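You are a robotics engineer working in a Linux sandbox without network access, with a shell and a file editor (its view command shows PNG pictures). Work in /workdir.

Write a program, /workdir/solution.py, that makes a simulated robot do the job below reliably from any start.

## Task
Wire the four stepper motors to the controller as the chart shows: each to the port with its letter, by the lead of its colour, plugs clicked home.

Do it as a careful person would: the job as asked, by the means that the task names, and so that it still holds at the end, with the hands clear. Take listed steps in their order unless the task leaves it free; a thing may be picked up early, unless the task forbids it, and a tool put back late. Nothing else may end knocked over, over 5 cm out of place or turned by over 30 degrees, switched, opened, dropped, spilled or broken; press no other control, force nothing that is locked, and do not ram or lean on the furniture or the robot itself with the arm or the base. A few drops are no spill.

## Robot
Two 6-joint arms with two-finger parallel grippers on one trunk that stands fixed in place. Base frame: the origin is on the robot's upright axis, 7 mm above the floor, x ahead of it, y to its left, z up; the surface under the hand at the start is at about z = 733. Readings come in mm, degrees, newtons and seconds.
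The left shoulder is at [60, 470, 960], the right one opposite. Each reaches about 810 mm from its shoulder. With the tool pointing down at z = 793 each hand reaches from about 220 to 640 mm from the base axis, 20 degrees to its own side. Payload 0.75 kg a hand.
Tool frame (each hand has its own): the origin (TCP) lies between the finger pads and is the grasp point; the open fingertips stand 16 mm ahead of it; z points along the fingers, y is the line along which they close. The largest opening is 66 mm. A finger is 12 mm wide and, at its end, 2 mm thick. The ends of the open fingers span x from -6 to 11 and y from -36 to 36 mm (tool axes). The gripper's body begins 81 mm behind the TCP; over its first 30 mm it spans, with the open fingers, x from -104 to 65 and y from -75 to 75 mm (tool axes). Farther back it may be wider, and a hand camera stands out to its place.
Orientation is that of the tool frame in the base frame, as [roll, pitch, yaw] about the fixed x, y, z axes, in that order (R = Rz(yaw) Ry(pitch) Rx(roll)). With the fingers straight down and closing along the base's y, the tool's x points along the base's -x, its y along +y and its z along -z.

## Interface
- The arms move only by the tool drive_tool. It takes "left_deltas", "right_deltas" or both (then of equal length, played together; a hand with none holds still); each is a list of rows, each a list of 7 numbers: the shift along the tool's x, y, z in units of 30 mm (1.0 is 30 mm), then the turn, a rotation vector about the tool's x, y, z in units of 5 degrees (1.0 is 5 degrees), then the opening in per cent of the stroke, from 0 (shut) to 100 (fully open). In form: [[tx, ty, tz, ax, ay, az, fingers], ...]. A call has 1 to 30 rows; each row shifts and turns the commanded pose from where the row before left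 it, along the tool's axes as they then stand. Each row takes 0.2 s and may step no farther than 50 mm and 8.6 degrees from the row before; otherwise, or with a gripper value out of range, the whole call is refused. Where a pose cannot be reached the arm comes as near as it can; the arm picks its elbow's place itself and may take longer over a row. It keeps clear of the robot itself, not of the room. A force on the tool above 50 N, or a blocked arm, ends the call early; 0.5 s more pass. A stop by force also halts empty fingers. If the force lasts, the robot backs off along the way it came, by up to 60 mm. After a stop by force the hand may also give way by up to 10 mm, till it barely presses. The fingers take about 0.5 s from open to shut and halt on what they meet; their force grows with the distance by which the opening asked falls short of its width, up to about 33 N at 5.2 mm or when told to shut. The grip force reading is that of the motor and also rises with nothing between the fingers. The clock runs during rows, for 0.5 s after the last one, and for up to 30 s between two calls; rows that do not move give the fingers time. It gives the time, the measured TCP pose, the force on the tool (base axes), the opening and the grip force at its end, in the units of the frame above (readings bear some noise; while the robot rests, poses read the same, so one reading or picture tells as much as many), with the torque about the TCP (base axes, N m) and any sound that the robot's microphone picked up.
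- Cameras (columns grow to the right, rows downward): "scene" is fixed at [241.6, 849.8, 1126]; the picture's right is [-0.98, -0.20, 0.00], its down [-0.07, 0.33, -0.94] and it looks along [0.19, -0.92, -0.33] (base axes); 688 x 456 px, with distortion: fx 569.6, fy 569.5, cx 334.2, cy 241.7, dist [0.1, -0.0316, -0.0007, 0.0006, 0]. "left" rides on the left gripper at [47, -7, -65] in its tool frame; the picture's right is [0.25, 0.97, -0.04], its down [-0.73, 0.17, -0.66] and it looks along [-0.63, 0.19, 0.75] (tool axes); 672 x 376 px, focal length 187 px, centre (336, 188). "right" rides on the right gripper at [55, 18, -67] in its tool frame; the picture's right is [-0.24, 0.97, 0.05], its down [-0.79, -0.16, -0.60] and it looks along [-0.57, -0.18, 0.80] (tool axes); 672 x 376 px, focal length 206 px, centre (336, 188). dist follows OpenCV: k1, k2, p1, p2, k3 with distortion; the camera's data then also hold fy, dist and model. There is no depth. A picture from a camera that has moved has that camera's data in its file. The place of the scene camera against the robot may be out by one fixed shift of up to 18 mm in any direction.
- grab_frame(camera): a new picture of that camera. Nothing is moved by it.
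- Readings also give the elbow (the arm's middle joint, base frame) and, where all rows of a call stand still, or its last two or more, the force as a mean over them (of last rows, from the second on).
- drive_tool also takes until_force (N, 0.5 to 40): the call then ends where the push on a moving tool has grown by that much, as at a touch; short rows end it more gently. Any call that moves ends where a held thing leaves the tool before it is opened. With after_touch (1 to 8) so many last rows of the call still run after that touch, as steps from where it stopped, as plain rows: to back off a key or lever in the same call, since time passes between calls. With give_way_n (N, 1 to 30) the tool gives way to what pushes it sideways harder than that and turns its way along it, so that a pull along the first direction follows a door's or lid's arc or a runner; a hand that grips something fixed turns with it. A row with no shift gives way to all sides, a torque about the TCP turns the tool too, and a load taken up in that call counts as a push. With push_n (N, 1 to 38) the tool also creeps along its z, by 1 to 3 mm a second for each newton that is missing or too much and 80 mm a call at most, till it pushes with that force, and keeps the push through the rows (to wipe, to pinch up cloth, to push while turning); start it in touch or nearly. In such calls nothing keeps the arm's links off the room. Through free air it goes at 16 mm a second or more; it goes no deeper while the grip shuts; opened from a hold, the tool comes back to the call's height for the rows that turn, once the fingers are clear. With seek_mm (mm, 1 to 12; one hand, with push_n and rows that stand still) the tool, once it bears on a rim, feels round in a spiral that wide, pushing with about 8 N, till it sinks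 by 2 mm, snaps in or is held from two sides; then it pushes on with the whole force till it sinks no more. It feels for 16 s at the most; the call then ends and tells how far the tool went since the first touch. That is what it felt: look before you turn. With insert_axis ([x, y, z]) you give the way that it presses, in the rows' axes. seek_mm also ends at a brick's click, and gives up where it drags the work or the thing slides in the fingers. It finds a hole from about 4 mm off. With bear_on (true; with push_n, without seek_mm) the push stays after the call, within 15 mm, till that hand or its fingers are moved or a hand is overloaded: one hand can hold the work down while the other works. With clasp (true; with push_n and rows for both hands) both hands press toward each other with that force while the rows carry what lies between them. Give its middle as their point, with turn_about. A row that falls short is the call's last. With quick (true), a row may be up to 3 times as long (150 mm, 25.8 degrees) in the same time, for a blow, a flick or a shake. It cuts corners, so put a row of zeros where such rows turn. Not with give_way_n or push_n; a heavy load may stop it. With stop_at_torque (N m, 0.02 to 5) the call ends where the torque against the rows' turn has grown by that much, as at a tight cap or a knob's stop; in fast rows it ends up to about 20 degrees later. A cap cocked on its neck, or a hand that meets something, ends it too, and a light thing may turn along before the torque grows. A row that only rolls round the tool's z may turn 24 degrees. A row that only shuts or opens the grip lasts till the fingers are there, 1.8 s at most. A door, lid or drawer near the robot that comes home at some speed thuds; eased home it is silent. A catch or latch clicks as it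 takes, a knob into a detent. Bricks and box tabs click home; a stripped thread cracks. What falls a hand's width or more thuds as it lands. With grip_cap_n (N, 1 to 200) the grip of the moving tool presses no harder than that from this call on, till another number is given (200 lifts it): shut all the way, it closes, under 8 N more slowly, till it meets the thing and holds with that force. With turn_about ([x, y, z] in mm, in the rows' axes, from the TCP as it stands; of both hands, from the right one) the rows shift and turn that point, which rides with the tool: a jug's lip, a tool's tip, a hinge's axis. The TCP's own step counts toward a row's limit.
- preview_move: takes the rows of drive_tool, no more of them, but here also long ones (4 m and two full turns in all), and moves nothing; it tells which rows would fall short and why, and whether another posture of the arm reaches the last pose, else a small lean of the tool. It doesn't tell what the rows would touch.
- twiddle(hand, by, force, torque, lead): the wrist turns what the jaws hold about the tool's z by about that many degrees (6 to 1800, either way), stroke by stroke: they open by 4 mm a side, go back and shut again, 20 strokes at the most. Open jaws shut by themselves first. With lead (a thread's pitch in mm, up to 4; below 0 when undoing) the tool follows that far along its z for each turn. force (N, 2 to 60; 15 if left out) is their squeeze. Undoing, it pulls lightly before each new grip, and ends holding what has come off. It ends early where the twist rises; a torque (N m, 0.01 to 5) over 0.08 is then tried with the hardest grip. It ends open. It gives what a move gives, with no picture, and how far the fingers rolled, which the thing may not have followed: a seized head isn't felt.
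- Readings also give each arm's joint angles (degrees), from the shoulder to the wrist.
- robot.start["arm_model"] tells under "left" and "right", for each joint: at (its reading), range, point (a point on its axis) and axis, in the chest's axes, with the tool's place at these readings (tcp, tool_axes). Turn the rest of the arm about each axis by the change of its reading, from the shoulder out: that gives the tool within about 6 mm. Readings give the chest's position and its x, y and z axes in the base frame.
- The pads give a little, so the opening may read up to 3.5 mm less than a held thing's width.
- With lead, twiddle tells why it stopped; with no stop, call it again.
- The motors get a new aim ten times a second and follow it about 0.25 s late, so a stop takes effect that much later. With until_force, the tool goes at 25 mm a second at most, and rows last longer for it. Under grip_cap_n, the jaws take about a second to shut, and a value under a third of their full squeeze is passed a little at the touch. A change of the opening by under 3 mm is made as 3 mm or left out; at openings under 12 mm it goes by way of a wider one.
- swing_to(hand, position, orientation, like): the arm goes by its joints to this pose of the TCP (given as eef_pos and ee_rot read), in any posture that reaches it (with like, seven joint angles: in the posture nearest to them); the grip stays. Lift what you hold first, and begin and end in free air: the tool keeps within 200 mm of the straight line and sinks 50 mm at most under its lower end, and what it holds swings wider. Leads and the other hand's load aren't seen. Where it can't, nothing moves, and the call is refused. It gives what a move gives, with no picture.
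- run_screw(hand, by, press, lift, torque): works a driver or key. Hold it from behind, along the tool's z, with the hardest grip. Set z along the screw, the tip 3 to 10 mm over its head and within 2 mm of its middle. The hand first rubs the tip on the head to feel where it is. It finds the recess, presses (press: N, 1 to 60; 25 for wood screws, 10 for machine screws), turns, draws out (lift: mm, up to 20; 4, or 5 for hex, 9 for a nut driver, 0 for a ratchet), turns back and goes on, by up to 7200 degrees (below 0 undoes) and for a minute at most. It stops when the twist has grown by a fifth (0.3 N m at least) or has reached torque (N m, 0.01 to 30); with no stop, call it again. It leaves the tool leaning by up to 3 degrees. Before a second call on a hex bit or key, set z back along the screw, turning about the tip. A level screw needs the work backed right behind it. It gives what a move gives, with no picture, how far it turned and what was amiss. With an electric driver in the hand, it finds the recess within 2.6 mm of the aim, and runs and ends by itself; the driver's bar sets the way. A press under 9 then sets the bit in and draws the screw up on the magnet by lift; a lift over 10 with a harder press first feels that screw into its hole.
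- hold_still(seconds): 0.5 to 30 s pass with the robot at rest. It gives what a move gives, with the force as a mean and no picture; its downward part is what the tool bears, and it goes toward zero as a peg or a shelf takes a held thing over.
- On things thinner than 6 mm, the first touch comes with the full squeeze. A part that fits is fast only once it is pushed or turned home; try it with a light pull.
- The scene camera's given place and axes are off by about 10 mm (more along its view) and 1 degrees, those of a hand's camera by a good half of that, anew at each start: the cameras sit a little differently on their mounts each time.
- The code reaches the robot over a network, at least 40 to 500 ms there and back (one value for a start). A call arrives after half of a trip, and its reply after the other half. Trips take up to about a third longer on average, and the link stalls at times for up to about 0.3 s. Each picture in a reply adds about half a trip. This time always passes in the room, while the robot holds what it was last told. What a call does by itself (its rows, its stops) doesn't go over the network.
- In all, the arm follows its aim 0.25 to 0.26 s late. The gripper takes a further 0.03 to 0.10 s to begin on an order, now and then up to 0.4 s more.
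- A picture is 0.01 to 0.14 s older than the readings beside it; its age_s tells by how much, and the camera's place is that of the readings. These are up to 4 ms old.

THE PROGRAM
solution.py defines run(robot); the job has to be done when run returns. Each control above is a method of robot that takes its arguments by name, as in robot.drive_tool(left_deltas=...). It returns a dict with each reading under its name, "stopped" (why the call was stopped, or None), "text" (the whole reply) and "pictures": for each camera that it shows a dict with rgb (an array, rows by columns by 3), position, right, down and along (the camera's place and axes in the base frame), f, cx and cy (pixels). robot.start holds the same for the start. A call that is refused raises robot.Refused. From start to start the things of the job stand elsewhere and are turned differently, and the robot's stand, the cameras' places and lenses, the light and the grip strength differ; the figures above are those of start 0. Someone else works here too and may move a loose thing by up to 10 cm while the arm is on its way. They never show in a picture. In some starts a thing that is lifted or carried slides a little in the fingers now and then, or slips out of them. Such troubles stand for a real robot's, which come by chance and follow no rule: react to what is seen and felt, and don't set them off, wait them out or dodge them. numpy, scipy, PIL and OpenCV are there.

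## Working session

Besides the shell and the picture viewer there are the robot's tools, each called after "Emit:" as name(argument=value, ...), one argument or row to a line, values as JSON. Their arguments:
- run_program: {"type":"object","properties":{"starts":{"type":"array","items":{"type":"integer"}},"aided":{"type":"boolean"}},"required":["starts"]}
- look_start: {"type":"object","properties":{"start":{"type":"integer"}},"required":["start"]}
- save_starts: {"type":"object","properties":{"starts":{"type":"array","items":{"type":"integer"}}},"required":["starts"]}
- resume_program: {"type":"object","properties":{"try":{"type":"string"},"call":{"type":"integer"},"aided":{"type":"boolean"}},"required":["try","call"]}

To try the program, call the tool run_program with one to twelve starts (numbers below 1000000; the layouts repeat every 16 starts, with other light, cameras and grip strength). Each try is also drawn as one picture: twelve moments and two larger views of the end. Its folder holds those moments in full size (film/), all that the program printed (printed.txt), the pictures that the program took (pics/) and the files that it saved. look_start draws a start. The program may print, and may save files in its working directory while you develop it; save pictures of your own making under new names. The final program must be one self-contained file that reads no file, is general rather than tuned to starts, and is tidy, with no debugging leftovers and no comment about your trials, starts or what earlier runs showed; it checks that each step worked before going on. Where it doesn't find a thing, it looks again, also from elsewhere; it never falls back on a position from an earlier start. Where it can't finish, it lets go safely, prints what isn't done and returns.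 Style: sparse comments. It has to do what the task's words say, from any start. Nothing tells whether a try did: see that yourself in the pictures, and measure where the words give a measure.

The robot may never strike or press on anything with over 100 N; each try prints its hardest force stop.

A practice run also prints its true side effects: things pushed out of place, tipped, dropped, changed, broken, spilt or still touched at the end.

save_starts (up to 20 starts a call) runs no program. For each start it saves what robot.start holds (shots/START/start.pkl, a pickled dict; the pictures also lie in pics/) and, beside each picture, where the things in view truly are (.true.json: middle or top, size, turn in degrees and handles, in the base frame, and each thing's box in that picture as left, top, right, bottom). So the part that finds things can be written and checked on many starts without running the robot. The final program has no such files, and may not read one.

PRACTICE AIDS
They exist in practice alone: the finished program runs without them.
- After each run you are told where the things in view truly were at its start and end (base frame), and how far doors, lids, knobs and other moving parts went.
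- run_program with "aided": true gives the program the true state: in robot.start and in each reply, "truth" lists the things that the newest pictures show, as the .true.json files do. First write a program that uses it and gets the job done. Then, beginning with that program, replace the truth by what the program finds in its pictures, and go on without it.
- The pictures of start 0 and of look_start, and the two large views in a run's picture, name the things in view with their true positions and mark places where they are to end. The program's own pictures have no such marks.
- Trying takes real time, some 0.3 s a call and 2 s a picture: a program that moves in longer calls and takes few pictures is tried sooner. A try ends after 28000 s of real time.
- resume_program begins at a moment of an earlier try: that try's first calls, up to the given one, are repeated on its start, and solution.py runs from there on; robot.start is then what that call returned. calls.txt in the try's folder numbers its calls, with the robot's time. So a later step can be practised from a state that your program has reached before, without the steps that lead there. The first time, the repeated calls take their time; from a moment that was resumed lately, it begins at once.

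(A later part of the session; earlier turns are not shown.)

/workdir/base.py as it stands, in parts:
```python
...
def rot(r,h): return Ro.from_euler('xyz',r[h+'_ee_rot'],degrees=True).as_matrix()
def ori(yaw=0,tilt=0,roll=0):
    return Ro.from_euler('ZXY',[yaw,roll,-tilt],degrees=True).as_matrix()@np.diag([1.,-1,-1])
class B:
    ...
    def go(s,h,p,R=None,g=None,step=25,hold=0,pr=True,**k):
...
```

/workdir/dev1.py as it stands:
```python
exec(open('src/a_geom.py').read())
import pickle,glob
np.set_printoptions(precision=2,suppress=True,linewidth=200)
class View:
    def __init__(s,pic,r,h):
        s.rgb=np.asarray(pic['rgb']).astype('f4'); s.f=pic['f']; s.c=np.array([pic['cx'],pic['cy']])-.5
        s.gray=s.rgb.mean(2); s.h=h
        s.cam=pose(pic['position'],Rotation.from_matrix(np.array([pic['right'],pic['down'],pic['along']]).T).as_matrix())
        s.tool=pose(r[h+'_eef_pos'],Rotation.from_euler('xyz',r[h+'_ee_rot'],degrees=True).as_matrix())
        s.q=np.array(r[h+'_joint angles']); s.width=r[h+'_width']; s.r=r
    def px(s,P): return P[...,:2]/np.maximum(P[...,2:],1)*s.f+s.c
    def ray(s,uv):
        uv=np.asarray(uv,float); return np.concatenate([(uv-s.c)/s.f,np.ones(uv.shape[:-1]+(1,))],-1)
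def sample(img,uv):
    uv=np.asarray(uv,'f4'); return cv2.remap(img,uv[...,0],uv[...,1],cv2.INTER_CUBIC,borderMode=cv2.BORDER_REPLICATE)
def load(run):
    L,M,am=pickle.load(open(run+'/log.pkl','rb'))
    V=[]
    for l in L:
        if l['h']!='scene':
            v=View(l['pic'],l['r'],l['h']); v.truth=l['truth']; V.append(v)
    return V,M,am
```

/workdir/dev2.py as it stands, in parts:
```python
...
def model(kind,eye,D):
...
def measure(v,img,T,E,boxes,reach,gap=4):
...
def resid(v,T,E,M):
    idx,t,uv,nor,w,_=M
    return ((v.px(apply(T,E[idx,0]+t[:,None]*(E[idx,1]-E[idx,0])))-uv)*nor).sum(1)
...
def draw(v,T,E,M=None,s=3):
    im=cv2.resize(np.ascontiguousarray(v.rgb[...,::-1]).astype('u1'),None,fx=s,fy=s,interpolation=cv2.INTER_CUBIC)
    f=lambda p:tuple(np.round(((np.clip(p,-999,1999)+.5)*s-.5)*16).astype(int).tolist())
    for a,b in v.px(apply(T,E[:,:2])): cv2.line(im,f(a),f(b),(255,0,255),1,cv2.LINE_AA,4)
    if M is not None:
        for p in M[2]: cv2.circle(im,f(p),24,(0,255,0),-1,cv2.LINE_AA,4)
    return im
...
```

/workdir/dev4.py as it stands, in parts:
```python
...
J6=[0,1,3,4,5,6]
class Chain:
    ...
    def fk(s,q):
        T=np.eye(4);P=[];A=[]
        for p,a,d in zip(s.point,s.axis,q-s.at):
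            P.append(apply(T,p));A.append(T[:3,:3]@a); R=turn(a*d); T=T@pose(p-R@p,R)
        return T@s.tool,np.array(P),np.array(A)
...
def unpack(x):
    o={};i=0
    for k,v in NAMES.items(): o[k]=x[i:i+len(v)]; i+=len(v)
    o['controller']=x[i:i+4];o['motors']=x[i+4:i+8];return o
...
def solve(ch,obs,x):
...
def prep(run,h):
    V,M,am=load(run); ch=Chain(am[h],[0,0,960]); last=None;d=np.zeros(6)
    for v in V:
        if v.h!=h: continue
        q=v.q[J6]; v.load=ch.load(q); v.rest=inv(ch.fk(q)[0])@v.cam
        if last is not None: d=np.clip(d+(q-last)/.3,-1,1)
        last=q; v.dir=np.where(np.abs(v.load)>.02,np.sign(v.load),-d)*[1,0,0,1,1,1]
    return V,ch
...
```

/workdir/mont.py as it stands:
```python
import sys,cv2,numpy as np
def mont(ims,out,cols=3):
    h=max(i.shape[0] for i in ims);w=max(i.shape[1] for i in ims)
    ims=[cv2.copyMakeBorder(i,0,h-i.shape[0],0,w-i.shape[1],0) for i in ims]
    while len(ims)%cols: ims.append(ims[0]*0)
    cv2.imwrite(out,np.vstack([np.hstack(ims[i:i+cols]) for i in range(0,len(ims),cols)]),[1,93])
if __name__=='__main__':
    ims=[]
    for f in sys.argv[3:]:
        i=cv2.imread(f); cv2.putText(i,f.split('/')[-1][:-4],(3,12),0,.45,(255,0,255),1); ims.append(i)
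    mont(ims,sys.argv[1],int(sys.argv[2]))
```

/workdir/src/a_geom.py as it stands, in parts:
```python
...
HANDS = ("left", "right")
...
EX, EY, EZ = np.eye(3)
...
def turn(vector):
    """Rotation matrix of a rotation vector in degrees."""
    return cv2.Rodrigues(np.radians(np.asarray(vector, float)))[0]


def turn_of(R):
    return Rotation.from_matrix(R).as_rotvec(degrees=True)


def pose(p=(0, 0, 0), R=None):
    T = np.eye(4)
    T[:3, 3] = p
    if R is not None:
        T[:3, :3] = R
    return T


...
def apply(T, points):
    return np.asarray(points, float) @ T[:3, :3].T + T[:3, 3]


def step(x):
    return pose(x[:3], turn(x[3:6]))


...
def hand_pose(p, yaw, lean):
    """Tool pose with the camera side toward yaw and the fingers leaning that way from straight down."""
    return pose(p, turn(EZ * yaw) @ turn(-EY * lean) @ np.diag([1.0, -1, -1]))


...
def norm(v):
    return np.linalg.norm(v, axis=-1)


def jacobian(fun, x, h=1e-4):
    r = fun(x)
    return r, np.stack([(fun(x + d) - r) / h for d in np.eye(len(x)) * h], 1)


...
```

```bash
cd /workdir && cat > src/b_chain.py <<'E'

# ---------------------------------------------------------------- kinematics

JOINTS = [0, 1, 3, 4, 5, 6]


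class Chain:
    """Waist, shoulder, elbow and a spherical wrist, with the lengths of the robot's arm model."""

    def __init__(self, model, chest):
        at = np.array(model["at"])[JOINTS]
        points = np.array(model["point"])[JOINTS] + chest
        self.range = np.array(model["range"])[JOINTS]
        self.sense = np.sign(model["axis"][0][2])
        self.shoulder = points[1]
        upper = points[2] - points[1]
        self.upper, self.fore = norm(upper), norm(points[4] - points[2])
        self.hand = norm(np.add(model["tcp"], chest) - points[4])
        self.crank = np.degrees(np.arctan2(upper @ turn(EZ * self.sense * at[0])[:, 0], upper[2])) - at[1]

    def frames(self, q):
        """Tool pose, and a point on and the direction of each joint's axis."""
        s = self.sense
        waist = turn(EZ * s * q[0])
        elbow = self.shoulder + waist @ turn(EY * (q[1] + self.crank))[:, 2] * self.upper
        fore = waist @ turn(EY * (q[1] + q[2])) @ turn(EZ * s * q[3])
        wrist = elbow + fore[:, 2] * self.fore
        R = fore @ turn(EY * q[4]) @ turn(EZ * s * q[5])
        points = np.array([self.shoulder, self.shoulder, elbow, wrist, wrist, wrist])
        axes = np.array([s * EZ, waist[:, 1], waist[:, 1], s * fore[:, 2], fore[:, 1], s * R[:, 2]])
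        return pose(wrist + R[:, 2] * self.hand, R), points, axes

    def tool(self, q):
        return self.frames(q)[0]

    def joints(self, T):
        """Joint angles for a tool pose, elbow up; None where the arm is too short."""
        w = T[:3, 3] - T[:3, 2] * self.hand - self.shoulder
        d, a, b = norm(w), self.upper, self.fore
        if not abs(a - b) + 1 < d < a + b:
            return None
        waist = np.degrees(np.arctan2(w[1], w[0]))
        slope = np.degrees(np.arccos(w[2] / d))
        upper = slope - np.degrees(np.arccos((a * a + d * d - b * b) / (2 * a * d))) - self.crank
        fore = slope + np.degrees(np.arccos((b * b + d * d - a * a) / (2 * b * d)))
        R = (turn(EZ * waist) @ turn(EY * fore)).T @ T[:3, :3]
        roll, bend, spin = np.degrees([np.arctan2(R[1, 2], R[0, 2]), np.arccos(np.clip(R[2, 2], -1, 1)),
                                       np.arctan2(R[2, 1], -R[2, 0])])
        return np.array([self.sense * waist, upper, fore - upper, self.sense * roll, bend, self.sense * spin])

    def lever(self, q, point):
        """Matrix from force (N) and moment (N m) at a point to the joints' torques."""
        _, points, axes = self.frames(q)
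        return np.c_[np.cross(axes, point - points) / 1000, axes]

    def weight(self, q):
        """Rough torque of the arm's own weight on each joint."""
        T, points, axes = self.frames(q)
        masses = [(0.8, 0.3 * points[1] + 0.7 * points[2], 2), (0.8, 0.45 * points[2] + 0.55 * points[3], 3),
                  (0.85, apply(T, [-12, 0, -95]), 6)]
        return sum(9.81e-3 * kg * np.cross(centre - points, axes)[:, 2] * (np.arange(6) < n) for kg, centre, n in masses)

E
cat > dev5.py <<'E'
exec(open('dev1.py').read()); exec(open('src/b_chain.py').read())
for run in sorted(glob.glob('runs/004*')):
    V,M,am=load(run)
    for h in HANDS:
        ch=Chain(am[h],[0,0,960]); D=[];Tq=[];E=[];dq=[];last=None
        for hh,p,R,r in M:
            if hh!=h: continue
            T=pose(r[h+'_eef_pos'],Rotation.from_euler('xyz',r[h+'_ee_rot'],degrees=True).as_matrix()); q=np.array(r[h+'_joint angles'])[JOINTS]
            qi=ch.joints(T); qc=ch.joints(pose(p,R))
            extra=[l for l in r['text'].split('\n') if not l.startswith(('left','right','chest','time'))]
            if extra: print(extra)
            if qc is None: break
            E.append(qi-q); D.append(qc-qi); Tq.append(-ch.lever(q,T[:3,3])@np.r_[r[h+'_contact_force'],r[h+'_moment']]); dq.append(q-(q if last is None else last)); last=q
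        D=np.array(D);Tq=np.array(Tq);dq=np.array(dq)
        print(run[-2:],h,len(D),'ikerr',np.mean(E,0),np.std(E,0))
        f=[np.polyfit(D[:,j],Tq[:,j],1) for j in range(6)]
        print('   K Nm/rad',np.degrees([a[0] for a in f]).round(0),'off deg',np.array([-a[1]/a[0] for a in f]),'res deg',np.array([np.std(Tq[:,j]-np.polyval(f[j],D[:,j]))/f[j][0] for j in range(6)]))
        print('   lag+',np.array([np.median(D[dq[:,j]>2,j]) for j in range(6)]),'lag-',np.array([np.median(D[dq[:,j]<-2,j]) for j in range(6)]),'sd',np.array([np.std(D[dq[:,j]<-2,j]) for j in range(6)]))
print(ch.__dict__)
E
python3 dev5.py | cut -c1-260
```

```text
t0 left 28 ikerr [-0.   -0.01 -0.01  0.07 -0.03 -0.01] [0.04 0.05 0.05 0.09 0.05 0.08]
   K Nm/rad [124.  88. 160. -29.  -7.   5.] off deg [-0.07  0.05  0.22 -0.37 -1.83  0.26] res deg [  0.44   0.69   0.45  -0.71 -11.85   0.78]
   lag+ [0.19 0.34 0.57 0.05 0.16 0.41] lag- [-0.15 -1.   -0.5  -0.18 -0.12 -0.23] sd [0.12 0.34 0.36 0.29 0.15 0.45]
t0 right 23 ikerr [ 0.   -0.01 -0.01  0.07  0.01 -0.01] [0.03 0.03 0.07 0.08 0.07 0.08]
   K Nm/rad [203. 104. 209. -37.  16.   7.] off deg [-0.19  0.23  0.08 -0.59  1.84  0.14] res deg [ 0.29  0.48  0.32 -0.55  5.26  0.44]
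   lag+ [ 0.18  0.46  0.46 -0.09  0.23  0.46] lag- [-0.32 -0.85 -0.48 -0.16 -0.29 -0.4 ] sd [0.11 0.21 0.25 0.32 0.31 0.22]
10 left 28 ikerr [-0.    0.   -0.03  0.05 -0.   -0.  ] [0.04 0.04 0.05 0.06 0.06 0.07]
   K Nm/rad [ 54.  88. 172.  -7.  -0.   4.] off deg [  -0.02   -0.12    0.11   -0.95 -651.96    0.23] res deg [    1.08     0.63     0.47    -3.05 -7045.48     0.89]
   lag+ [ 0.35  0.16  0.4   0.43 -0.15  0.43] lag- [-0.12 -1.15 -0.3   0.33 -0.3  -0.41] sd [0.21 0.39 0.25 0.76 0.26 0.37]
10 right 23 ikerr [-0.01  0.   -0.02  0.09  0.01 -0.05] [0.03 0.03 0.05 0.09 0.08 0.09]
   K Nm/rad [275. 105. 154. -11. 115.   2.] off deg [-0.15  0.02  0.32 -1.18  0.24  0.01] res deg [ 0.23  0.55  0.52 -1.85  0.7   1.28]
   lag+ [0.09 0.42 0.51 0.28 0.11 0.33] lag- [-0.17 -0.99 -0.3  -0.14 -0.1  -0.43] sd [0.11 0.16 0.35 0.5  0.24 0.27]
t2 left 28 ikerr [-0.02  0.   -0.01  0.08  0.   -0.01] [0.03 0.04 0.05 0.08 0.05 0.07]
   K Nm/rad [195.  80. 170. -25.  11.   7.] off deg [-0.11  0.1   0.1  -0.5   1.14  0.08] res deg [ 0.26  0.79  0.46 -0.85  7.83  0.51]
   lag+ [0.09 0.42 0.47 0.09 0.23 0.36] lag- [-0.19 -0.94 -0.41 -0.18 -0.06 -0.42] sd [0.11 0.45 0.31 0.37 0.15 0.39]
t2 right 23 ikerr [ 0.    0.   -0.01  0.06 -0.02  0.  ] [0.04 0.04 0.05 0.06 0.06 0.07]
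   K Nm/rad [297. 111. 209. -55.   1.   8.] off deg [-0.2  -0.14  0.26 -0.26 23.57  0.2 ] res deg [ 0.19  0.44  0.28 -0.29 66.05  0.31]
   lag+ [0.03 0.11 0.62 0.24 0.03 0.52] lag- [-0.26 -1.15 -0.15 -0.24 -0.19 -0.38] sd [0.05 0.22 0.23 0.19 0.23 0.27]
t7 left 28 ikerr [ 0.   -0.03  0.    0.06 -0.01 -0.01] [0.03 0.04 0.05 0.07 0.06 0.08]
   K Nm/rad [152.  75. 166. -21.  75.   7.] off deg [ 0.01  0.08  0.09 -0.25  0.24  0.14] res deg [ 0.35  0.87  0.47 -1.1   1.1   0.65]
   lag+ [0.32 0.26 0.61 0.21 0.26 0.26] lag- [-0.05 -0.88 -0.52  0.09  0.11 -0.31] sd [0.16 0.44 0.32 0.24 0.27 0.42]
t7 right 23 ikerr [-0.    0.   -0.01  0.09 -0.   -0.03] [0.04 0.05 0.06 0.09 0.08 0.09]
   K Nm/rad [170.  96. 158.  -9. -67.   3.] off deg [-0.18 -0.08  0.24 -1.48 -0.33  0.48] res deg [ 0.33  0.48  0.38 -2.17 -1.17  1.03]
   lag+ [ 0.36  0.31  0.58 -0.23  0.17  0.57] lag- [-0.31 -1.23 -0.4  -0.43 -0.18 -0.08] sd [0.12 0.14 0.38 0.61 0.21 0.45]
{'range': array([[-175.,  175.],
       [-104.,   70.],
       [   2.,  178.],
       [-175.,  175.],
       [-105.,  126.],
       [-175.,  175.]]), 'sense': np.float64(1.0), 'shoulder': array([  60., -470.,  960.]), 'upper': np.float64(305.8900946418501), 'fore': np.float64(300.0204992996311), 'hand': np.float64(199.73790326325127), 'crank': np.float64(11.223522918627282)}
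```

```bash
cd /workdir && cat > dev6.py <<'E'
from dev4 import *
from mont import mont
RES=pickle.load(open('fits2.pkl','rb'))
def calibrated(run,h):
    V,ch=prep(run,h); o=unpack(RES[run,h][1]); vs=[v for v in V if v.h==h]
    for v in vs:
        v.ttool=ch.fk(v.q[J6]+o['off']+o['sag']*v.load+o['lash']*v.dir)[0]; v.tcam=v.ttool@v.rest@step(o['cam']); v.mount=inv(v.tool)@v.cam@step(o['cam'])
    return vs,o
if __name__=='__main__':
    ims=[]
    for run,h,j in [('runs/004_start7','left',3),('runs/004_start10','left',3),('runs/004_start0','right',3),('runs/004_start2','right',3),('runs/004_start7','right',4)]:
        vs,o=calibrated(run,h); v=vs[j]; print(v.mount[:3,3],v.width)
        for s in (1,-1):
            xs=np.arange(-25,30,.15);zs=np.arange(25,-60,-.15)
            P=np.stack(np.broadcast_arrays(xs[None],s*v.width/2,zs[:,None]),-1); im=sample(v.rgb,v.px(apply(inv(v.mount),P)))
            im=np.ascontiguousarray((255*(np.clip(im,0,255)/255)**.5).astype('u1')[...,::-1])
            for x in range(-20,30,10):
                for z in range(20,-60,-10): cv2.circle(im,(int((x+25)/.15),int((25-z)/.15)),4 if x==z==0 else 2,(255,0,255),-1)
            ims.append(im)
    mont(ims[::2]+ims[1::2],'v/a.jpg',5)
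E
python3 dev6.py
```

```text
[ 54.71 -20.41 -72.98] 65.9
[ 50.98 -11.02 -58.45] 65.9
[ 56.34  17.02 -75.17] 65.9
[ 44.79  23.21 -66.9 ] 65.7
[ 40.62  10.67 -56.34] 40.2
```

View /workdir/v/a.jpg

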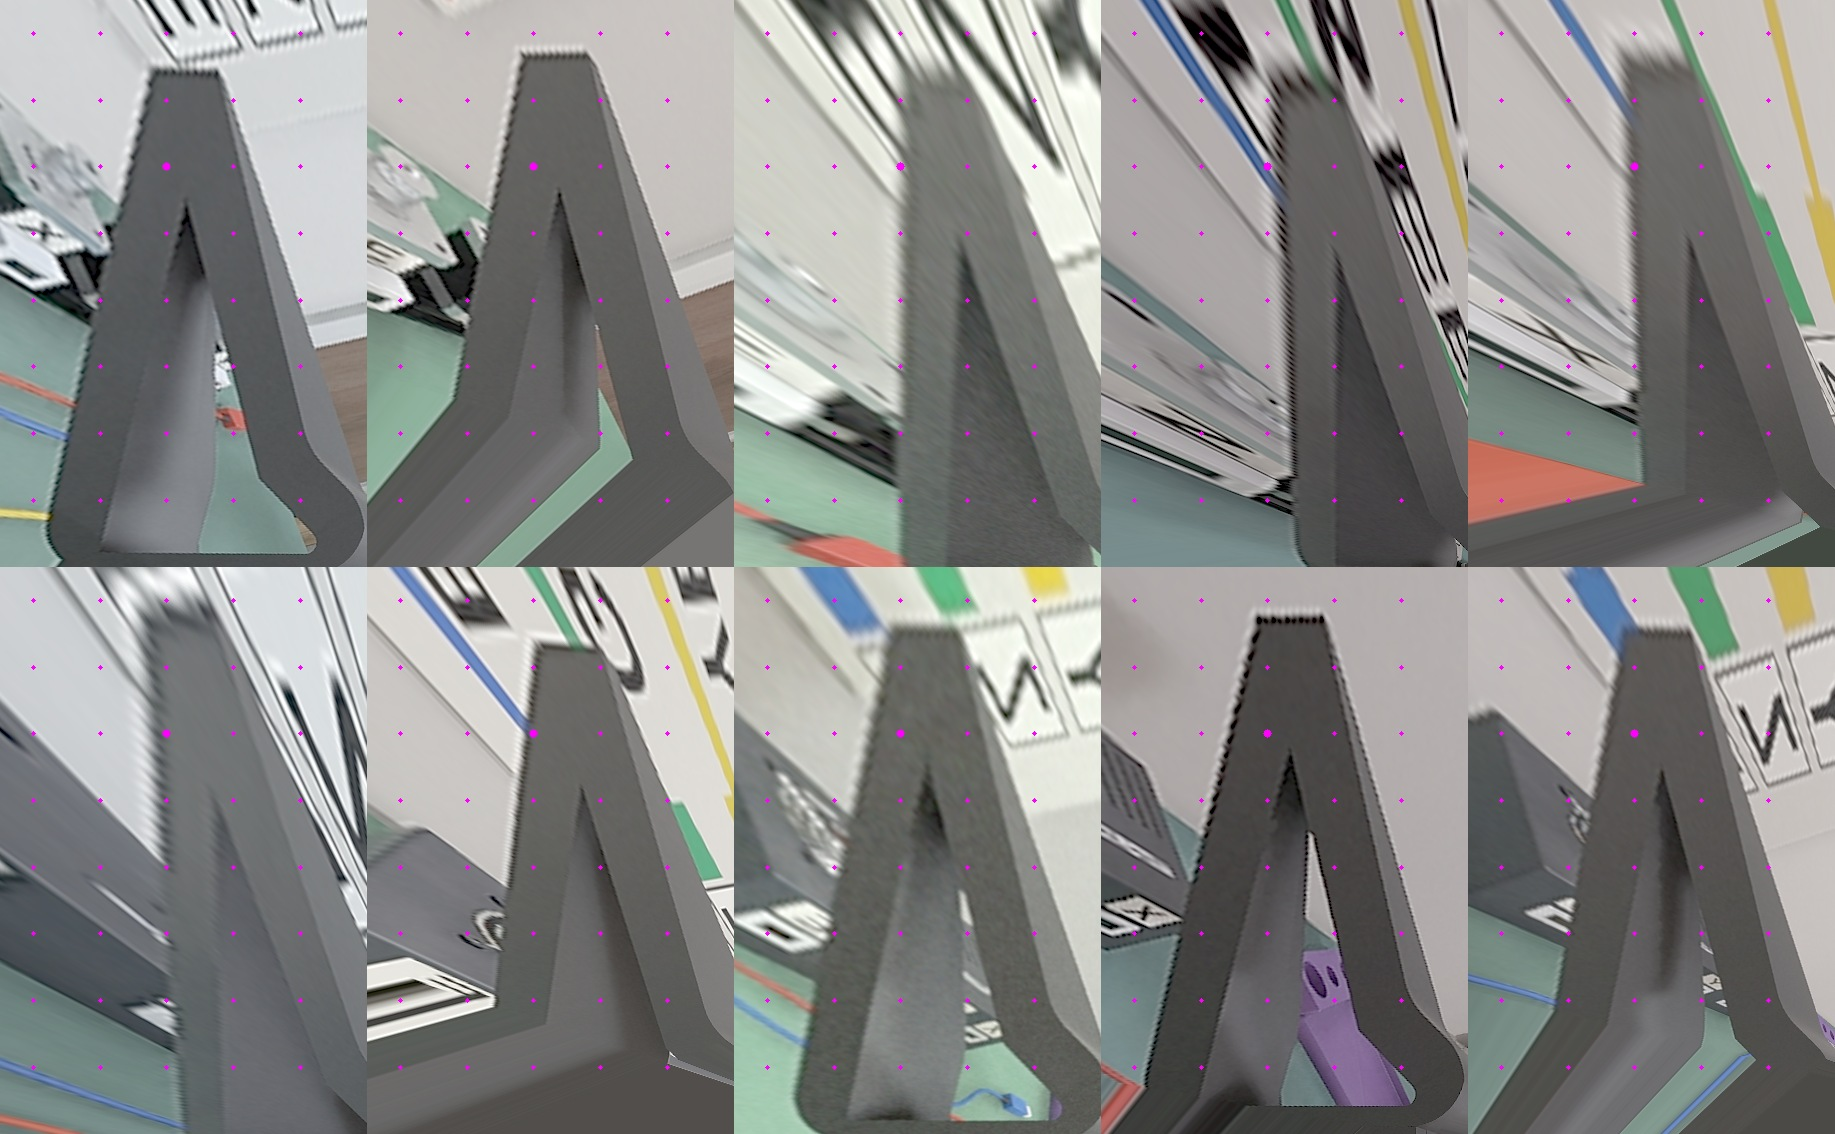

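```bash
cd /workdir && cat > dev7.py <<'E'
from dev6 import *
FD=dict(x0=-2.5,x1=7.5,y0=0.,bx=-17.,by=2.,t=2.,ox=17.,oy=17.,tz=16.)
def fmodel(w,D):
    g=type('o',(),D);E=[]
    for s in (1,-1):
        a=(g.x0,s*(w/2+g.y0),g.tz);b=(g.x1,s*(w/2+g.y0),g.tz);c=(g.x1,s*(w/2+g.t),g.tz)
        E+=[(a,b,EZ),(a,(g.bx,s*(w/2+g.by),-35),-EX),(b,c,EZ),(c,(g.ox,s*(w/2+g.oy),-15),EX)]
    return np.array(E,float)
sets=[]
for run,h in RES:
    vs,o=calibrated(run,h); sets.append([vs[:8],inv(vs[0].mount),np.zeros(6)])
names=list(FD);n=len(names)
for reach in (8,6,5,4,3,2,2,1.5):
    H=np.eye(n+6*len(sets))*1e-2;g=np.zeros(len(H));R=[]
    for j,(vs,T0,x) in enumerate(sets):
        ii=np.r_[np.arange(n),n+6*j+np.arange(6)]
        for v in vs:
            T=T0@step(x);E=fmodel(v.width,FD);M=measure(v,v.gray,T,E,[],reach)
            r,J=jacobian(lambda x:resid(v,T0@step(x),E,M),x)
            J=np.c_[np.array([(resid(v,T,fmodel(v.width,{**FD,k:FD[k]+1e-4}),M)-r)/1e-4 for k in names]).T,J]
            w=M[4]/(1+(r/(.3*reach))**2);H[np.ix_(ii,ii)]+=J.T@(J*w[:,None]);g[ii]+=J.T@(w*r);R+=list(r)
        P=1/np.array([1.5]*3+[.5]*3)**2;H[ii[n:],ii[n:]]+=P;g[ii[n:]]+=P*x
    d=-np.linalg.solve(H,g)
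    for k,a in zip(names,d):FD[k]+=a
    for j,s in enumerate(sets): s[2]=s[2]+d[n+6*j:][:6]
print({k:round(float(a),2) for k,a in FD.items()},np.median(np.abs(R)))
for s in sets: print(s[2])
ims=[]
for (vs,T0,x),j in ((sets[0],6),(sets[3],2)):
    v=vs[j];E=fmodel(v.width,FD);ims.append(draw(v,T0@step(x),E,measure(v,v.gray,T0@step(x),E,[],2),1.5)[130:])
mont(ims,'v/a.jpg',2)
E
python3 dev7.py
```

```text
{'x0': -1.62, 'x1': 8.28, 'y0': -0.09, 'bx': -19.98, 'by': 4.99, 't': 1.61, 'ox': 14.4, 'oy': 15.51, 'tz': 16.04} 0.10164282470920367
[ 0.3  -0.13 -0.29  0.07  0.04  0.25]
[ 0.57  0.2  -0.01  0.01 -0.22 -0.33]
[ 0.53 -0.29 -0.45  0.23  0.02 -0.35]
[-0.5  -0.09 -0.57  0.01  0.08 -0.52]
[-0.41  0.49  0.69  0.03 -0.   -0.1 ]
[ 0.34  0.63  0.87 -0.14 -0.06 -0.28]
[-0.77  0.29  0.15  0.02  0.01  1.18]
[-0.06 -0.17 -0.38 -0.12  0.12 -0.24]
```

View /workdir/v/a.jpg

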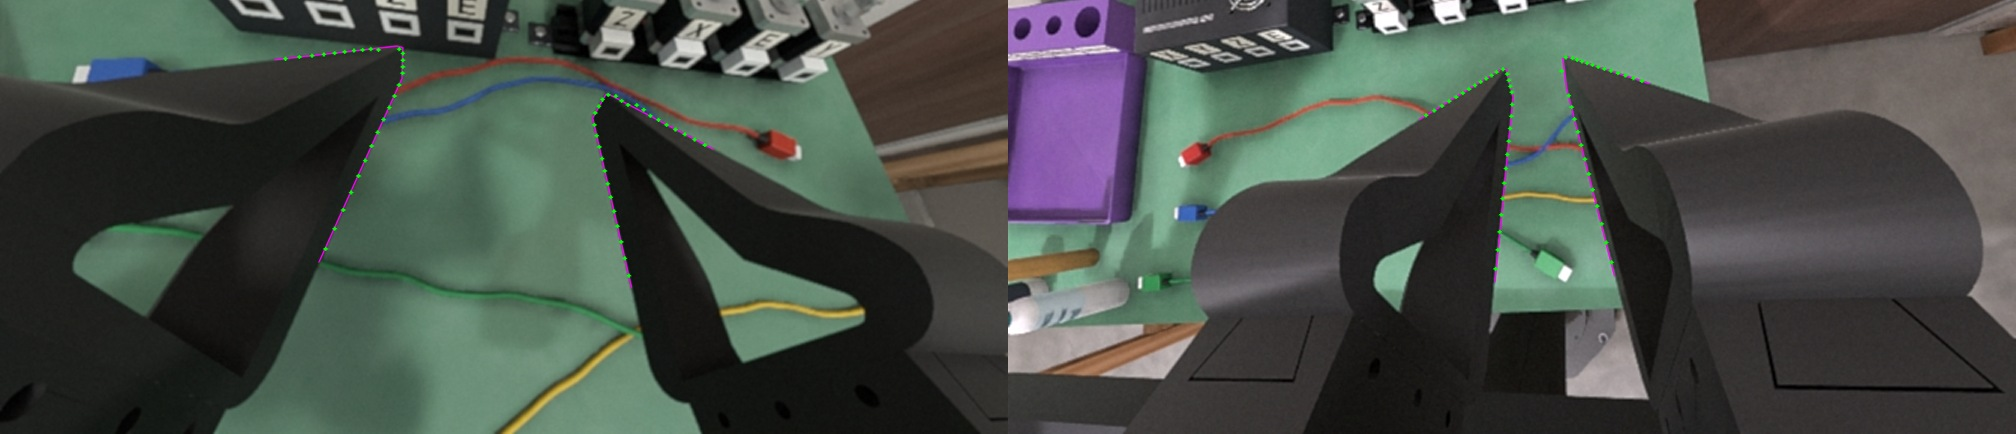

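```bash
cd /workdir && cat > dev8.py <<'E'
from dev6 import *
import json
from scipy.cluster.vq import kmeans2
COL=['red','yellow','green','blue']
def exc(p,c):
    r,g,b=np.moveaxis(p,-1,0)
    return {'red':r-np.maximum(g,b),'yellow':np.minimum(r,g)-b,'green':g-.6*r-.6*b,'blue':b-np.maximum(r,g)}[c]
lc=lambda c:'%5.2f %5.2f'%(np.log(c[0]/c[1]),np.log(c[2]/c[1]))
for i in range(16):
    d=pickle.load(open(f'shots/{i}/start.pkl','rb'))
    for h in ['right','left'][:1+(i%4==0)]:
        im=d['pictures'][h]['rgb'].astype('f4'); C={c:[] for c in COL};tb=[];wh=[]
        for t in json.load(open(f'shots/{i}/pics/000_{h}.true.json'))['things']:
            if 'plug' in t['name'] and 'box' in t:
                x0,y0,x1,y1=t['box']
                if x0<8 or y0<8 or x1>660 or y1>368: continue
                c=t['name'].split()[0];p=im[y0:y1,x0:x1].reshape(-1,3);e=exc(p,c)
                if e.max()<20: continue
                C[c].append(np.median(p[e>.75*e.max()],0)); tb.append(np.median(im[y0-8:y1+8,x0-8:x1+8].reshape(-1,3),0)); e=p.min(1); wh.append(np.median(p[e>.85*e.max()],0))
        tb=np.median(tb,0);wh=np.median(wh,0)
        print('%2d'%i,h[0],'table',lc(tb),'%3d'%tb[1],'| white',lc(wh),'%3d'%wh[1],'|',' | '.join(c[0]+' '+(lc(np.median(C[c],0))+' %3d'%np.median(C[c],0).max() if C[c] else ' '*15) for c in COL))
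E
python3 dev8.py
```

```text
 0 r table -0.37 -0.22 125 | white -0.02 -0.04 215 | r  1.08 -0.19 189 | y  0.17 -1.39 172 | g -0.61 -0.41 180 | b -0.54  0.56 151
 0 l table -0.23 -0.18 111 | white  0.01 -0.02 195 | r  0.99 -0.23 155 | y                 | g -0.83 -0.47 126 | b -0.44  0.54 130
 1 r table -0.29  0.02 112 | white -0.05  0.03 211 | r  1.05 -0.12 139 | y  0.17 -1.25 207 | g -0.90 -0.45 143 | b -0.56  0.65 177
 2 r table -0.21 -0.03  59 | white  0.01  0.04 141 | r  1.26  0.00 110 | y  0.26 -1.25 129 | g -0.79 -0.49  86 | b -0.55  0.63 104
 3 r table -0.33 -0.15  84 | white -0.04 -0.01 164 | r  0.94 -0.14 115 | y  0.12 -1.09 166 | g -0.89 -0.47 111 | b -0.52  0.54 140
 4 r table -0.23 -0.07 108 | white  0.02  0.10 206 | r  1.13 -0.16 173 | y  0.18 -0.96 210 | g -0.94 -0.36 136 | b -0.48  0.75 185
 4 l table -0.34 -0.05  92 | white -0.10  0.04 175 | r  0.90 -0.07 152 | y                 | g                 | b -0.55  0.61 122
 5 r table -0.33  0.05  82 | white -0.02  0.02 175 | r  1.28 -0.24 145 | y  0.23 -1.70 152 | g -0.90 -0.44 118 | b -0.56  0.73 141
 6 r table -0.33 -0.11  73 | white -0.12  0.01 170 | r  1.11 -0.04 124 | y  0.10 -1.32 150 | g -1.16 -0.58 128 | b -0.85  0.65 148
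 7 r table -0.24 -0.10  83 | white  0.04  0.01 195 | r  1.22 -0.14 152 | y  0.23 -1.36 189 | g -1.02 -0.56 113 | b -0.56  0.63 156
 8 r table -0.21 -0.12  72 | white  0.06 -0.01 159 | r  1.19  0.00 125 | y  0.26 -0.95 181 | g -0.52 -0.40 121 | b -0.53  0.58  91
 8 l table -0.37 -0.11  88 | white -0.09  0.02 171 | r  1.03 -0.06 129 | y  0.09 -1.10 147 | g -1.05 -0.49 106 | b -0.68  0.62 143
 9 r table -0.35 -0.06  88 | white -0.01 -0.03 192 | r  1.18  0.04 157 | y  0.22 -1.19 184 | g -0.90 -0.59 145 | b -0.63  0.53 110
10 r table -0.29 -0.17 106 | white  0.02  0.03 189 | r  1.13 -0.02 185 | y  0.25 -1.15 207 | g                 | b -0.50  0.60 159
11 r table -0.24 -0.06 100 | white -0.00  0.05 237 | r  1.22  0.19 190 | y  0.25 -1.12 219 | g -0.92 -0.59 128 | b -0.65  0.60 191
12 r table -0.31 -0.12  95 | white -0.01  0.04 192 | r  0.97  0.00 151 | y  0.15 -0.90 193 | g -0.83 -0.46 141 | b -0.54  0.55 159
12 l table -0.29 -0.08  76 | white  0.02  0.03 157 | r  1.07 -0.08 125 | y  0.19 -1.03 179 | g -0.77 -0.42 128 | b -0.49  0.60 139
13 r table -0.24 -0.18 125 | white  0.01 -0.00 237 | r  1.06 -0.04 185 | y  0.25 -0.94 208 | g -0.71 -0.45 143 | b -0.37  0.53 152
14 r table -0.39 -0.17  98 | white -0.01 -0.03 199 | r  1.06 -0.44 145 | y  0.17 -1.47 173 | g -1.00 -0.53 138 | b -0.54  0.62 175
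15 r table -0.24 -0.24 113 | white  0.00 -0.07 215 | r  1.20 -0.09 150 | y  0.21 -1.49 198 | g                 | b -0.61  0.56 171
```

```bash
cd /workdir && cat src/a_geom.py src/b_chain.py base.py > solution.py; cat >> solution.py <<'E'
def run(robot):
    b=B(robot);go=lambda *a,**k:b.go(*a,pr=False,**k);h='left'
    ch=Chain(robot.start['arm_model'][h],[0,0,960])
    rd=lambda r:pose(r[h+'_eef_pos'],rot(r,h))
    ex=lambda r:[l for l in r['text'].split('\n') if not l.startswith(('left_','right_','chest','time'))]
    go('right',[300,-350,1000],ori(-90,0))
    go('left',[300,350,1000],ori(90,0))
    T0=hand_pose([480,230,790],0,40)
    go(h,[480,230,850],T0[:3,:3]); r=go(h,T0[:3,3],T0[:3,:3]); q0=ch.joints(T0); print(q0,ch.joints(rd(r))-q0)
    amp=np.array([.1,.2,.2,.2,.2,.2])
    for k in [0,1,2,3,4,5,6,7,8,7,6,5,4,3,2,1,0,-1,-2,-3,-4,-4,-4,0,2,4,4.5,5,5.25,5.5,5.75,6]:
        T=ch.tool(q0+k*amp*[1,-1,1,1,1,1]); r=go(h,T[:3,3],T[:3,:3]); q=ch.joints(rd(r))
        print('%5.2f'%k,q-q0,'lag',ch.joints(T)-q,'F',r[h+'_contact_force'],r[h+'_moment'])
    r=go(h,T0[:3,3],T0[:3,:3],g=0)
    r=go(h,[520,240,780])
    for x in range(524,560,4):
        r=go(h,[x,240,780],hold=2); q=ch.joints(rd(r)); print(x,r[h+'_eef_pos'],'lag',ch.joints(pose(*b.cmd[h]))-q,'F',r[h+'_contact_force'],r[h+'_moment'])
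        if r[h+'_contact_force'][0]<-32: break
    print(ch.lever(q,apply(rd(r),[8,0,16]))[:,:3].T)
    r=go(h,[500,240,780]);print(ex(r))
    r=go(h,[560,240,780],step=3,until_force=15);print(ex(r),r[h+'_eef_pos'],r[h+'_contact_force'])
    r=robot.drive_tool(left_deltas=[[0,0,0,0,0,0,0]]*10,push_n=15,insert_axis=(T0[:3,:3].T@EX).tolist());print(ex(r),r[h+'_eef_pos'],r[h+'_contact_force'])
    r=robot.drive_tool(left_deltas=[[0,0,-1,0,0,0,0]]*6);print(ex(r),r[h+'_eef_pos'])
    r=robot.drive_tool(left_deltas=[[0,1,0,0,0,0,0]]*14);print(ex(r),r[h+'_eef_pos'],list(r))
E
```

```text
(no output)
```

Emit:
run_program(
  starts=[0],
  aided=true,
)

```text
start 0: the program ran to its end; ended at 61 s after 46 calls; force stops 0; side effects: none; picture: runs/005_start0/film.png
truly, at the start (base frame, mm): green motor lead middle [355.0, 122.0, 736.0]; green motor plug middle [395.0, 367.0, 740.0], turned 1.0 degrees; green motor plug middle [267.0, -108.0, 740.0], turned 153.0 degrees; yellow motor lead middle [334.0, 35.0, 736.0]; yellow motor plug middle [280.0, 275.0, 740.0], turned -3.0 degrees; yellow motor plug middle [380.0, -208.0, 740.0], turned -166.0 degrees; blue motor lead middle [499.0, 138.0, 736.0]; blue motor plug middle [482.0, 373.0, 740.0], turned 14.0 degrees; blue motor plug middle [440.0, -77.0, 740.0], turned 128.0 degrees; red motor lead middle [510.0, 123.0, 736.0]; red motor plug middle [422.0, 347.0, 740.0], turned 33.0 degrees; red motor plug middle [500.0, -114.0, 740.0], turned 163.0 degrees; dropper bottle middle [259.0, 430.0, 786.0], turned -122.0 degrees; dusting brush middle [327.0, 485.0, 788.0], turned -133.0 degrees
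truly, at the end (base frame, mm): green motor lead middle [355.0, 122.0, 736.0]; green motor plug middle [395.0, 367.0, 740.0], turned 1.0 degrees; green motor plug middle [267.0, -108.0, 740.0], turned 153.0 degrees; yellow motor lead middle [334.0, 35.0, 736.0]; yellow motor plug middle [280.0, 275.0, 740.0], turned -3.0 degrees; yellow motor plug middle [380.0, -208.0, 740.0], turned -166.0 degrees; blue motor lead middle [499.0, 138.0, 736.0]; blue motor plug middle [482.0, 373.0, 740.0], turned 14.0 degrees; blue motor plug middle [440.0, -77.0, 740.0], turned 128.0 degrees; red motor lead middle [510.0, 123.0, 736.0]; red motor plug middle [422.0, 347.0, 740.0], turned 33.0 degrees; red motor plug middle [500.0, -114.0, 740.0], turned 163.0 degrees
.27  0.27  0.17] F [5.7, -2.0, -6.8] [-0.17, 0.02, -0.06]
 4.50 [ 0.14 -0.13  0.42  1.35  0.5   0.38] lag [ 0.31 -0.77  0.48 -0.45  0.4   0.52] F [6.1, -5.2, -6.2] [-0.08, 0.07, 0.05]
 5.00 [ 0.29 -0.27  0.43  1.55  0.9   0.19] lag [ 0.21 -0.73  0.57 -0.55  0.1   0.81] F [6.5, -5.5, -6.0] [0.1, -0.03, -0.04]
 5.25 [ 0.3  -0.31  0.42  1.69  0.94  0.19] lag [ 0.23 -0.74  0.63 -0.64  0.11  0.86] F [6.0, -5.8, -6.2] [0.17, -0.08, -0.02]
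 5.50 [ 0.3  -0.31  0.42  1.69  0.94  0.19] lag [ 0.25 -0.79  0.68 -0.59  0.16  0.91] F [7.5, -4.7, -5.9] [0.11, -0.06, -0.03]
 5.75 [ 0.33 -0.38  0.68  1.42  1.02  0.54] lag [ 0.25 -0.77  0.47 -0.27  0.13  0.61] F [7.4, -5.6, -5.0] [0.12, -0.02, 0.06]
 6.00 [ 0.29 -0.41  0.74  1.51  0.92  0.53] lag [ 0.31 -0.79  0.46 -0.31  0.28  0.67] F [5.6, -2.7, -6.1] [0.11, -0.02, -0.12]
524 [518.7, 239.6, 781.9] lag [-0.46  0.76 -1.02  0.1  -0.23 -0.93] F [-19.4, 9.5, 12.2] [-0.08, -0.06, 0.05]
528 [518.9, 239.5, 781.9] lag [-0.78  1.11 -1.64 -0.01 -0.45 -1.1 ] F [-25.2, 12.8, 14.7] [-0.12, -0.07, 0.06]
532 [519.3, 239.3, 781.6] lag [-1.07  1.39 -2.15 -0.43 -0.61 -1.16] F [-38.0, 17.4, 23.7] [-0.14, -0.14, 0.08]
[[-0.23 -0.15 -0.33 -0.06  0.05 -0.  ]
 [-0.48  0.11  0.23  0.03  0.21  0.01]
 [ 0.   -0.52 -0.3  -0.05  0.04 -0.  ]]
["left joints allow a turn about the tool's z of: [110.0, -240.0]"]
["left joints allow a turn about the tool's z of: [100.0, -240.0]", "stopped in row 9 (left hand): the force on the tool changed by as much as was asked; the commanded pose now lies on the row's line, as far along as the tool got"] [518.7, 237.7, 782.1] [-2.3, 0.2, 5.3]
["left joints allow a turn about the tool's z of: [100.0, -250.0]"] [519.1, 237.5, 781.9] [-27.8, 11.8, 16.7]
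["left joints allow a turn about the tool's z of: [80.0, -270.0]"] [416.6, 238.7, 916.9]
['left hand out of reach, approached as far as the arm can: row 11 (row 11: the arm is stretched; short by 11.0 mm and 0.0 degrees)', "left joints allow a turn about the tool's z of: [60.0, -290.0]"] [415.5, -78.5, 916.3] ['stopped', 'text', 'time', 'left_eef_pos', 'left_ee_rot', 'left_contact_force', 'left_moment', 'left_width', 'left_grasp_force', 'left_joint angles', 'left_elbow', 'left hand out of reach, approached as far as the arm can', 'right_eef_pos', 'right_ee_rot', 'right_contact_force', 'right_moment', 'right_width', 'right_grasp_force', 'right_joint angles', 'right_elbow', "left joints allow a turn about the tool's z of", 'chest position', 'chest axes', 'truth', 'pictures']
```

```bash
cd /workdir && head -28 runs/005_start0/printed.txt | cut -c1-118
```

```text
[ 39.46  30.64 114.02 -84.64  24.22 -63.65] [ 0.19 -0.46 -0.26  1.81  0.03 -1.95]
 0.00 [ 0.19 -0.38 -0.22  1.3   0.03 -1.59] lag [-0.19  0.38  0.22 -1.3  -0.03  1.59] F [-3.4, 1.2, 5.0] [0.08, -0.01,
 1.00 [ 0.23 -0.41 -0.19  0.32  0.13 -0.21] lag [-0.13  0.21  0.39 -0.12  0.07  0.41] F [0.0, 0.1, 2.7] [-0.06, 0.1, -
 2.00 [ 0.2  -0.43 -0.13  0.39  0.05  0.18] lag [0.   0.03 0.53 0.01 0.35 0.22] F [2.9, -2.3, 0.0] [0.12, 0.0, 0.03]
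 3.00 [ 0.22 -0.42 -0.13  1.45  0.28 -0.31] lag [ 0.08 -0.18  0.73 -0.85  0.32  0.91] F [2.4, -1.4, -0.4] [-0.15, 0.05
 4.00 [ 0.29 -0.44  0.03  1.69  0.97 -0.18] lag [ 0.11 -0.36  0.77 -0.89 -0.17  0.98] F [3.7, -2.7, -1.8] [-0.09, 0.08
 5.00 [ 0.28 -0.43  0.41  0.92  0.97  0.98] lag [ 0.22 -0.57  0.59  0.08  0.03  0.02] F [6.3, -3.2, -2.6] [-0.08, 0.08
 6.00 [ 0.39 -0.41  0.55  0.83  1.14  1.13] lag [ 0.21 -0.79  0.65  0.37  0.06  0.07] F [6.2, -4.5, -4.2] [-0.06, 0.05
 7.00 [ 0.32 -0.53  0.98  1.18  1.07  1.51] lag [ 0.38 -0.87  0.42  0.22  0.33 -0.11] F [4.8, -2.7, -6.3] [-0.1, 0.02,
 8.00 [ 0.61 -0.69  1.08  1.52  1.49  1.56] lag [ 0.19 -0.91  0.52  0.08  0.11  0.04] F [6.8, -5.0, -5.7] [-0.06, 0.1,
 7.00 [ 0.61 -0.67  1.08  1.49  1.49  1.6 ] lag [ 0.09 -0.73  0.32 -0.09 -0.09 -0.2 ] F [4.0, -1.9, -4.9] [-0.08, 0.04
 6.00 [ 0.64 -0.62  1.02  2.09  1.54  0.77] lag [-0.04 -0.58  0.18 -0.89 -0.34  0.43] F [-1.8, 0.6, -2.4] [0.09, -0.05
 5.00 [ 0.66 -0.65  1.03  0.4   1.18  1.6 ] lag [-0.16 -0.35 -0.03  0.6  -0.18 -0.6 ] F [1.8, -1.2, -1.4] [0.1, -0.04,
 4.00 [ 0.65 -0.65  1.02  0.34  1.12  1.57] lag [-0.25 -0.15 -0.22  0.46 -0.32 -0.77] F [-3.2, 2.2, 1.7] [0.11, -0.06,
 3.00 [ 0.59 -0.69  0.9   0.6   0.86  0.84] lag [-0.29  0.09 -0.3   0.   -0.26 -0.24] F [-5.4, 3.4, -0.1] [0.02, -0.07
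 2.00 [ 0.63 -0.72  0.71  0.52  0.88  0.92] lag [-0.43  0.32 -0.31 -0.12 -0.48 -0.52] F [-5.8, 4.9, 2.3] [0.03, -0.08,
 1.00 [ 0.31 -0.69  0.37  1.    0.06 -0.11] lag [-0.21  0.49 -0.17 -0.8   0.14  0.31] F [-6.6, 4.7, 3.4] [0.04, -0.14,
 0.00 [ 0.29 -0.48  0.21  0.86  0.03 -0.36] lag [-0.29  0.48 -0.21 -0.86 -0.03  0.36] F [-6.4, 3.0, 3.4] [-0.04, -0.03
-1.00 [ 0.22 -0.23 -0.08  0.81 -0.07 -0.47] lag [-0.32  0.43 -0.12 -1.01 -0.13  0.27] F [-6.2, 3.4, 2.9] [-0.01, -0.04
-2.00 [ 0.27  0.01 -0.25  0.51  0.   -0.59] lag [-0.47  0.39 -0.15 -0.91 -0.4   0.19] F [-7.0, 4.0, 3.2] [-0.06, -0.01
-3.00 [ 0.07  0.19 -0.27 -0.72 -0.51 -0.24] lag [-0.37  0.41 -0.33  0.12 -0.09 -0.36] F [-5.1, 2.6, 4.7] [0.12, -0.05,
-4.00 [-0.06  0.36 -0.68  0.02 -0.8  -1.19] lag [-0.34  0.44 -0.12 -0.82 -0.    0.39] F [-6.4, 5.1, 2.8] [-0.1, 0.03, 
-4.00 [-0.07  0.36 -0.68 -0.19 -0.73 -1.08] lag [-0.33  0.44 -0.12 -0.61 -0.07  0.28] F [-7.2, 4.5, 3.3] [-0.15, 0.06,
-4.00 [-0.07  0.36 -0.68 -0.19 -0.73 -1.08] lag [-0.33  0.44 -0.12 -0.61 -0.07  0.28] F [-7.1, 5.4, 3.3] [-0.16, 0.02,
 0.00 [-0.12  0.37 -0.69  0.58 -0.29 -0.67] lag [ 0.12 -0.37  0.69 -0.58  0.29  0.67] F [3.8, -2.9, -4.0] [-0.11, 0.02
 2.00 [-0.07  0.34 -0.19  1.04  0.   -0.32] lag [ 0.27 -0.74  0.59 -0.64  0.4   0.72] F [6.5, -3.9, -4.6] [-0.01, 0.05
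 4.00 [ 0.12 -0.06  0.37  1.07  0.53  0.63] lag [ 0.28 -0.74  0.43 -0.27  0.27  0.17] F [5.7, -2.0, -6.8] [-0.17, 0.02
 4.50 [ 0.14 -0.13  0.42  1.35  0.5   0.38] lag [ 0.31 -0.77  0.48 -0.45  0.4   0.52] F [6.1, -5.2, -6.2] [-0.08, 0.07
```

```bash
cd /workdir && cat src/a_geom.py src/b_chain.py base.py > solution.py; cat >> solution.py <<'E'
def run(robot):
    b=B(robot);go=lambda *a,**k:b.go(*a,pr=False,**k);h='left'
    ch=Chain(robot.start['arm_model'][h],[0,0,960])
    rd=lambda r:pose(r[h+'_eef_pos'],rot(r,h))
    go('right',[300,-350,1000],ori(-90,0))
    go('left',[300,350,1000],ori(90,0))
    T0=hand_pose([470,230,790],0,40);p0=T0[:3,3]
    go(h,[470,230,850],T0[:3,:3]); r=go(h,T0[:3,3],T0[:3,:3])
    def show(t,d):
        r=go(h,p0+d); print(t,np.array(d),'pos',r[h+'_eef_pos']-p0,'rot',turn_of(rot(r,h)@T0[:3,:3].T),'wrist',apply(rd(r),[0,0,-200])-apply(T0,[0,0,-200]))
    for a in (.001,.05,.5):
        for k in range(5): show('a',[a*(k%2==0),0,0])
    for k in range(14): show('x',[k*1.,0,0])
    for k in range(8): show('y',[13,k*1.,0])
E
```

```text
(no output)
```

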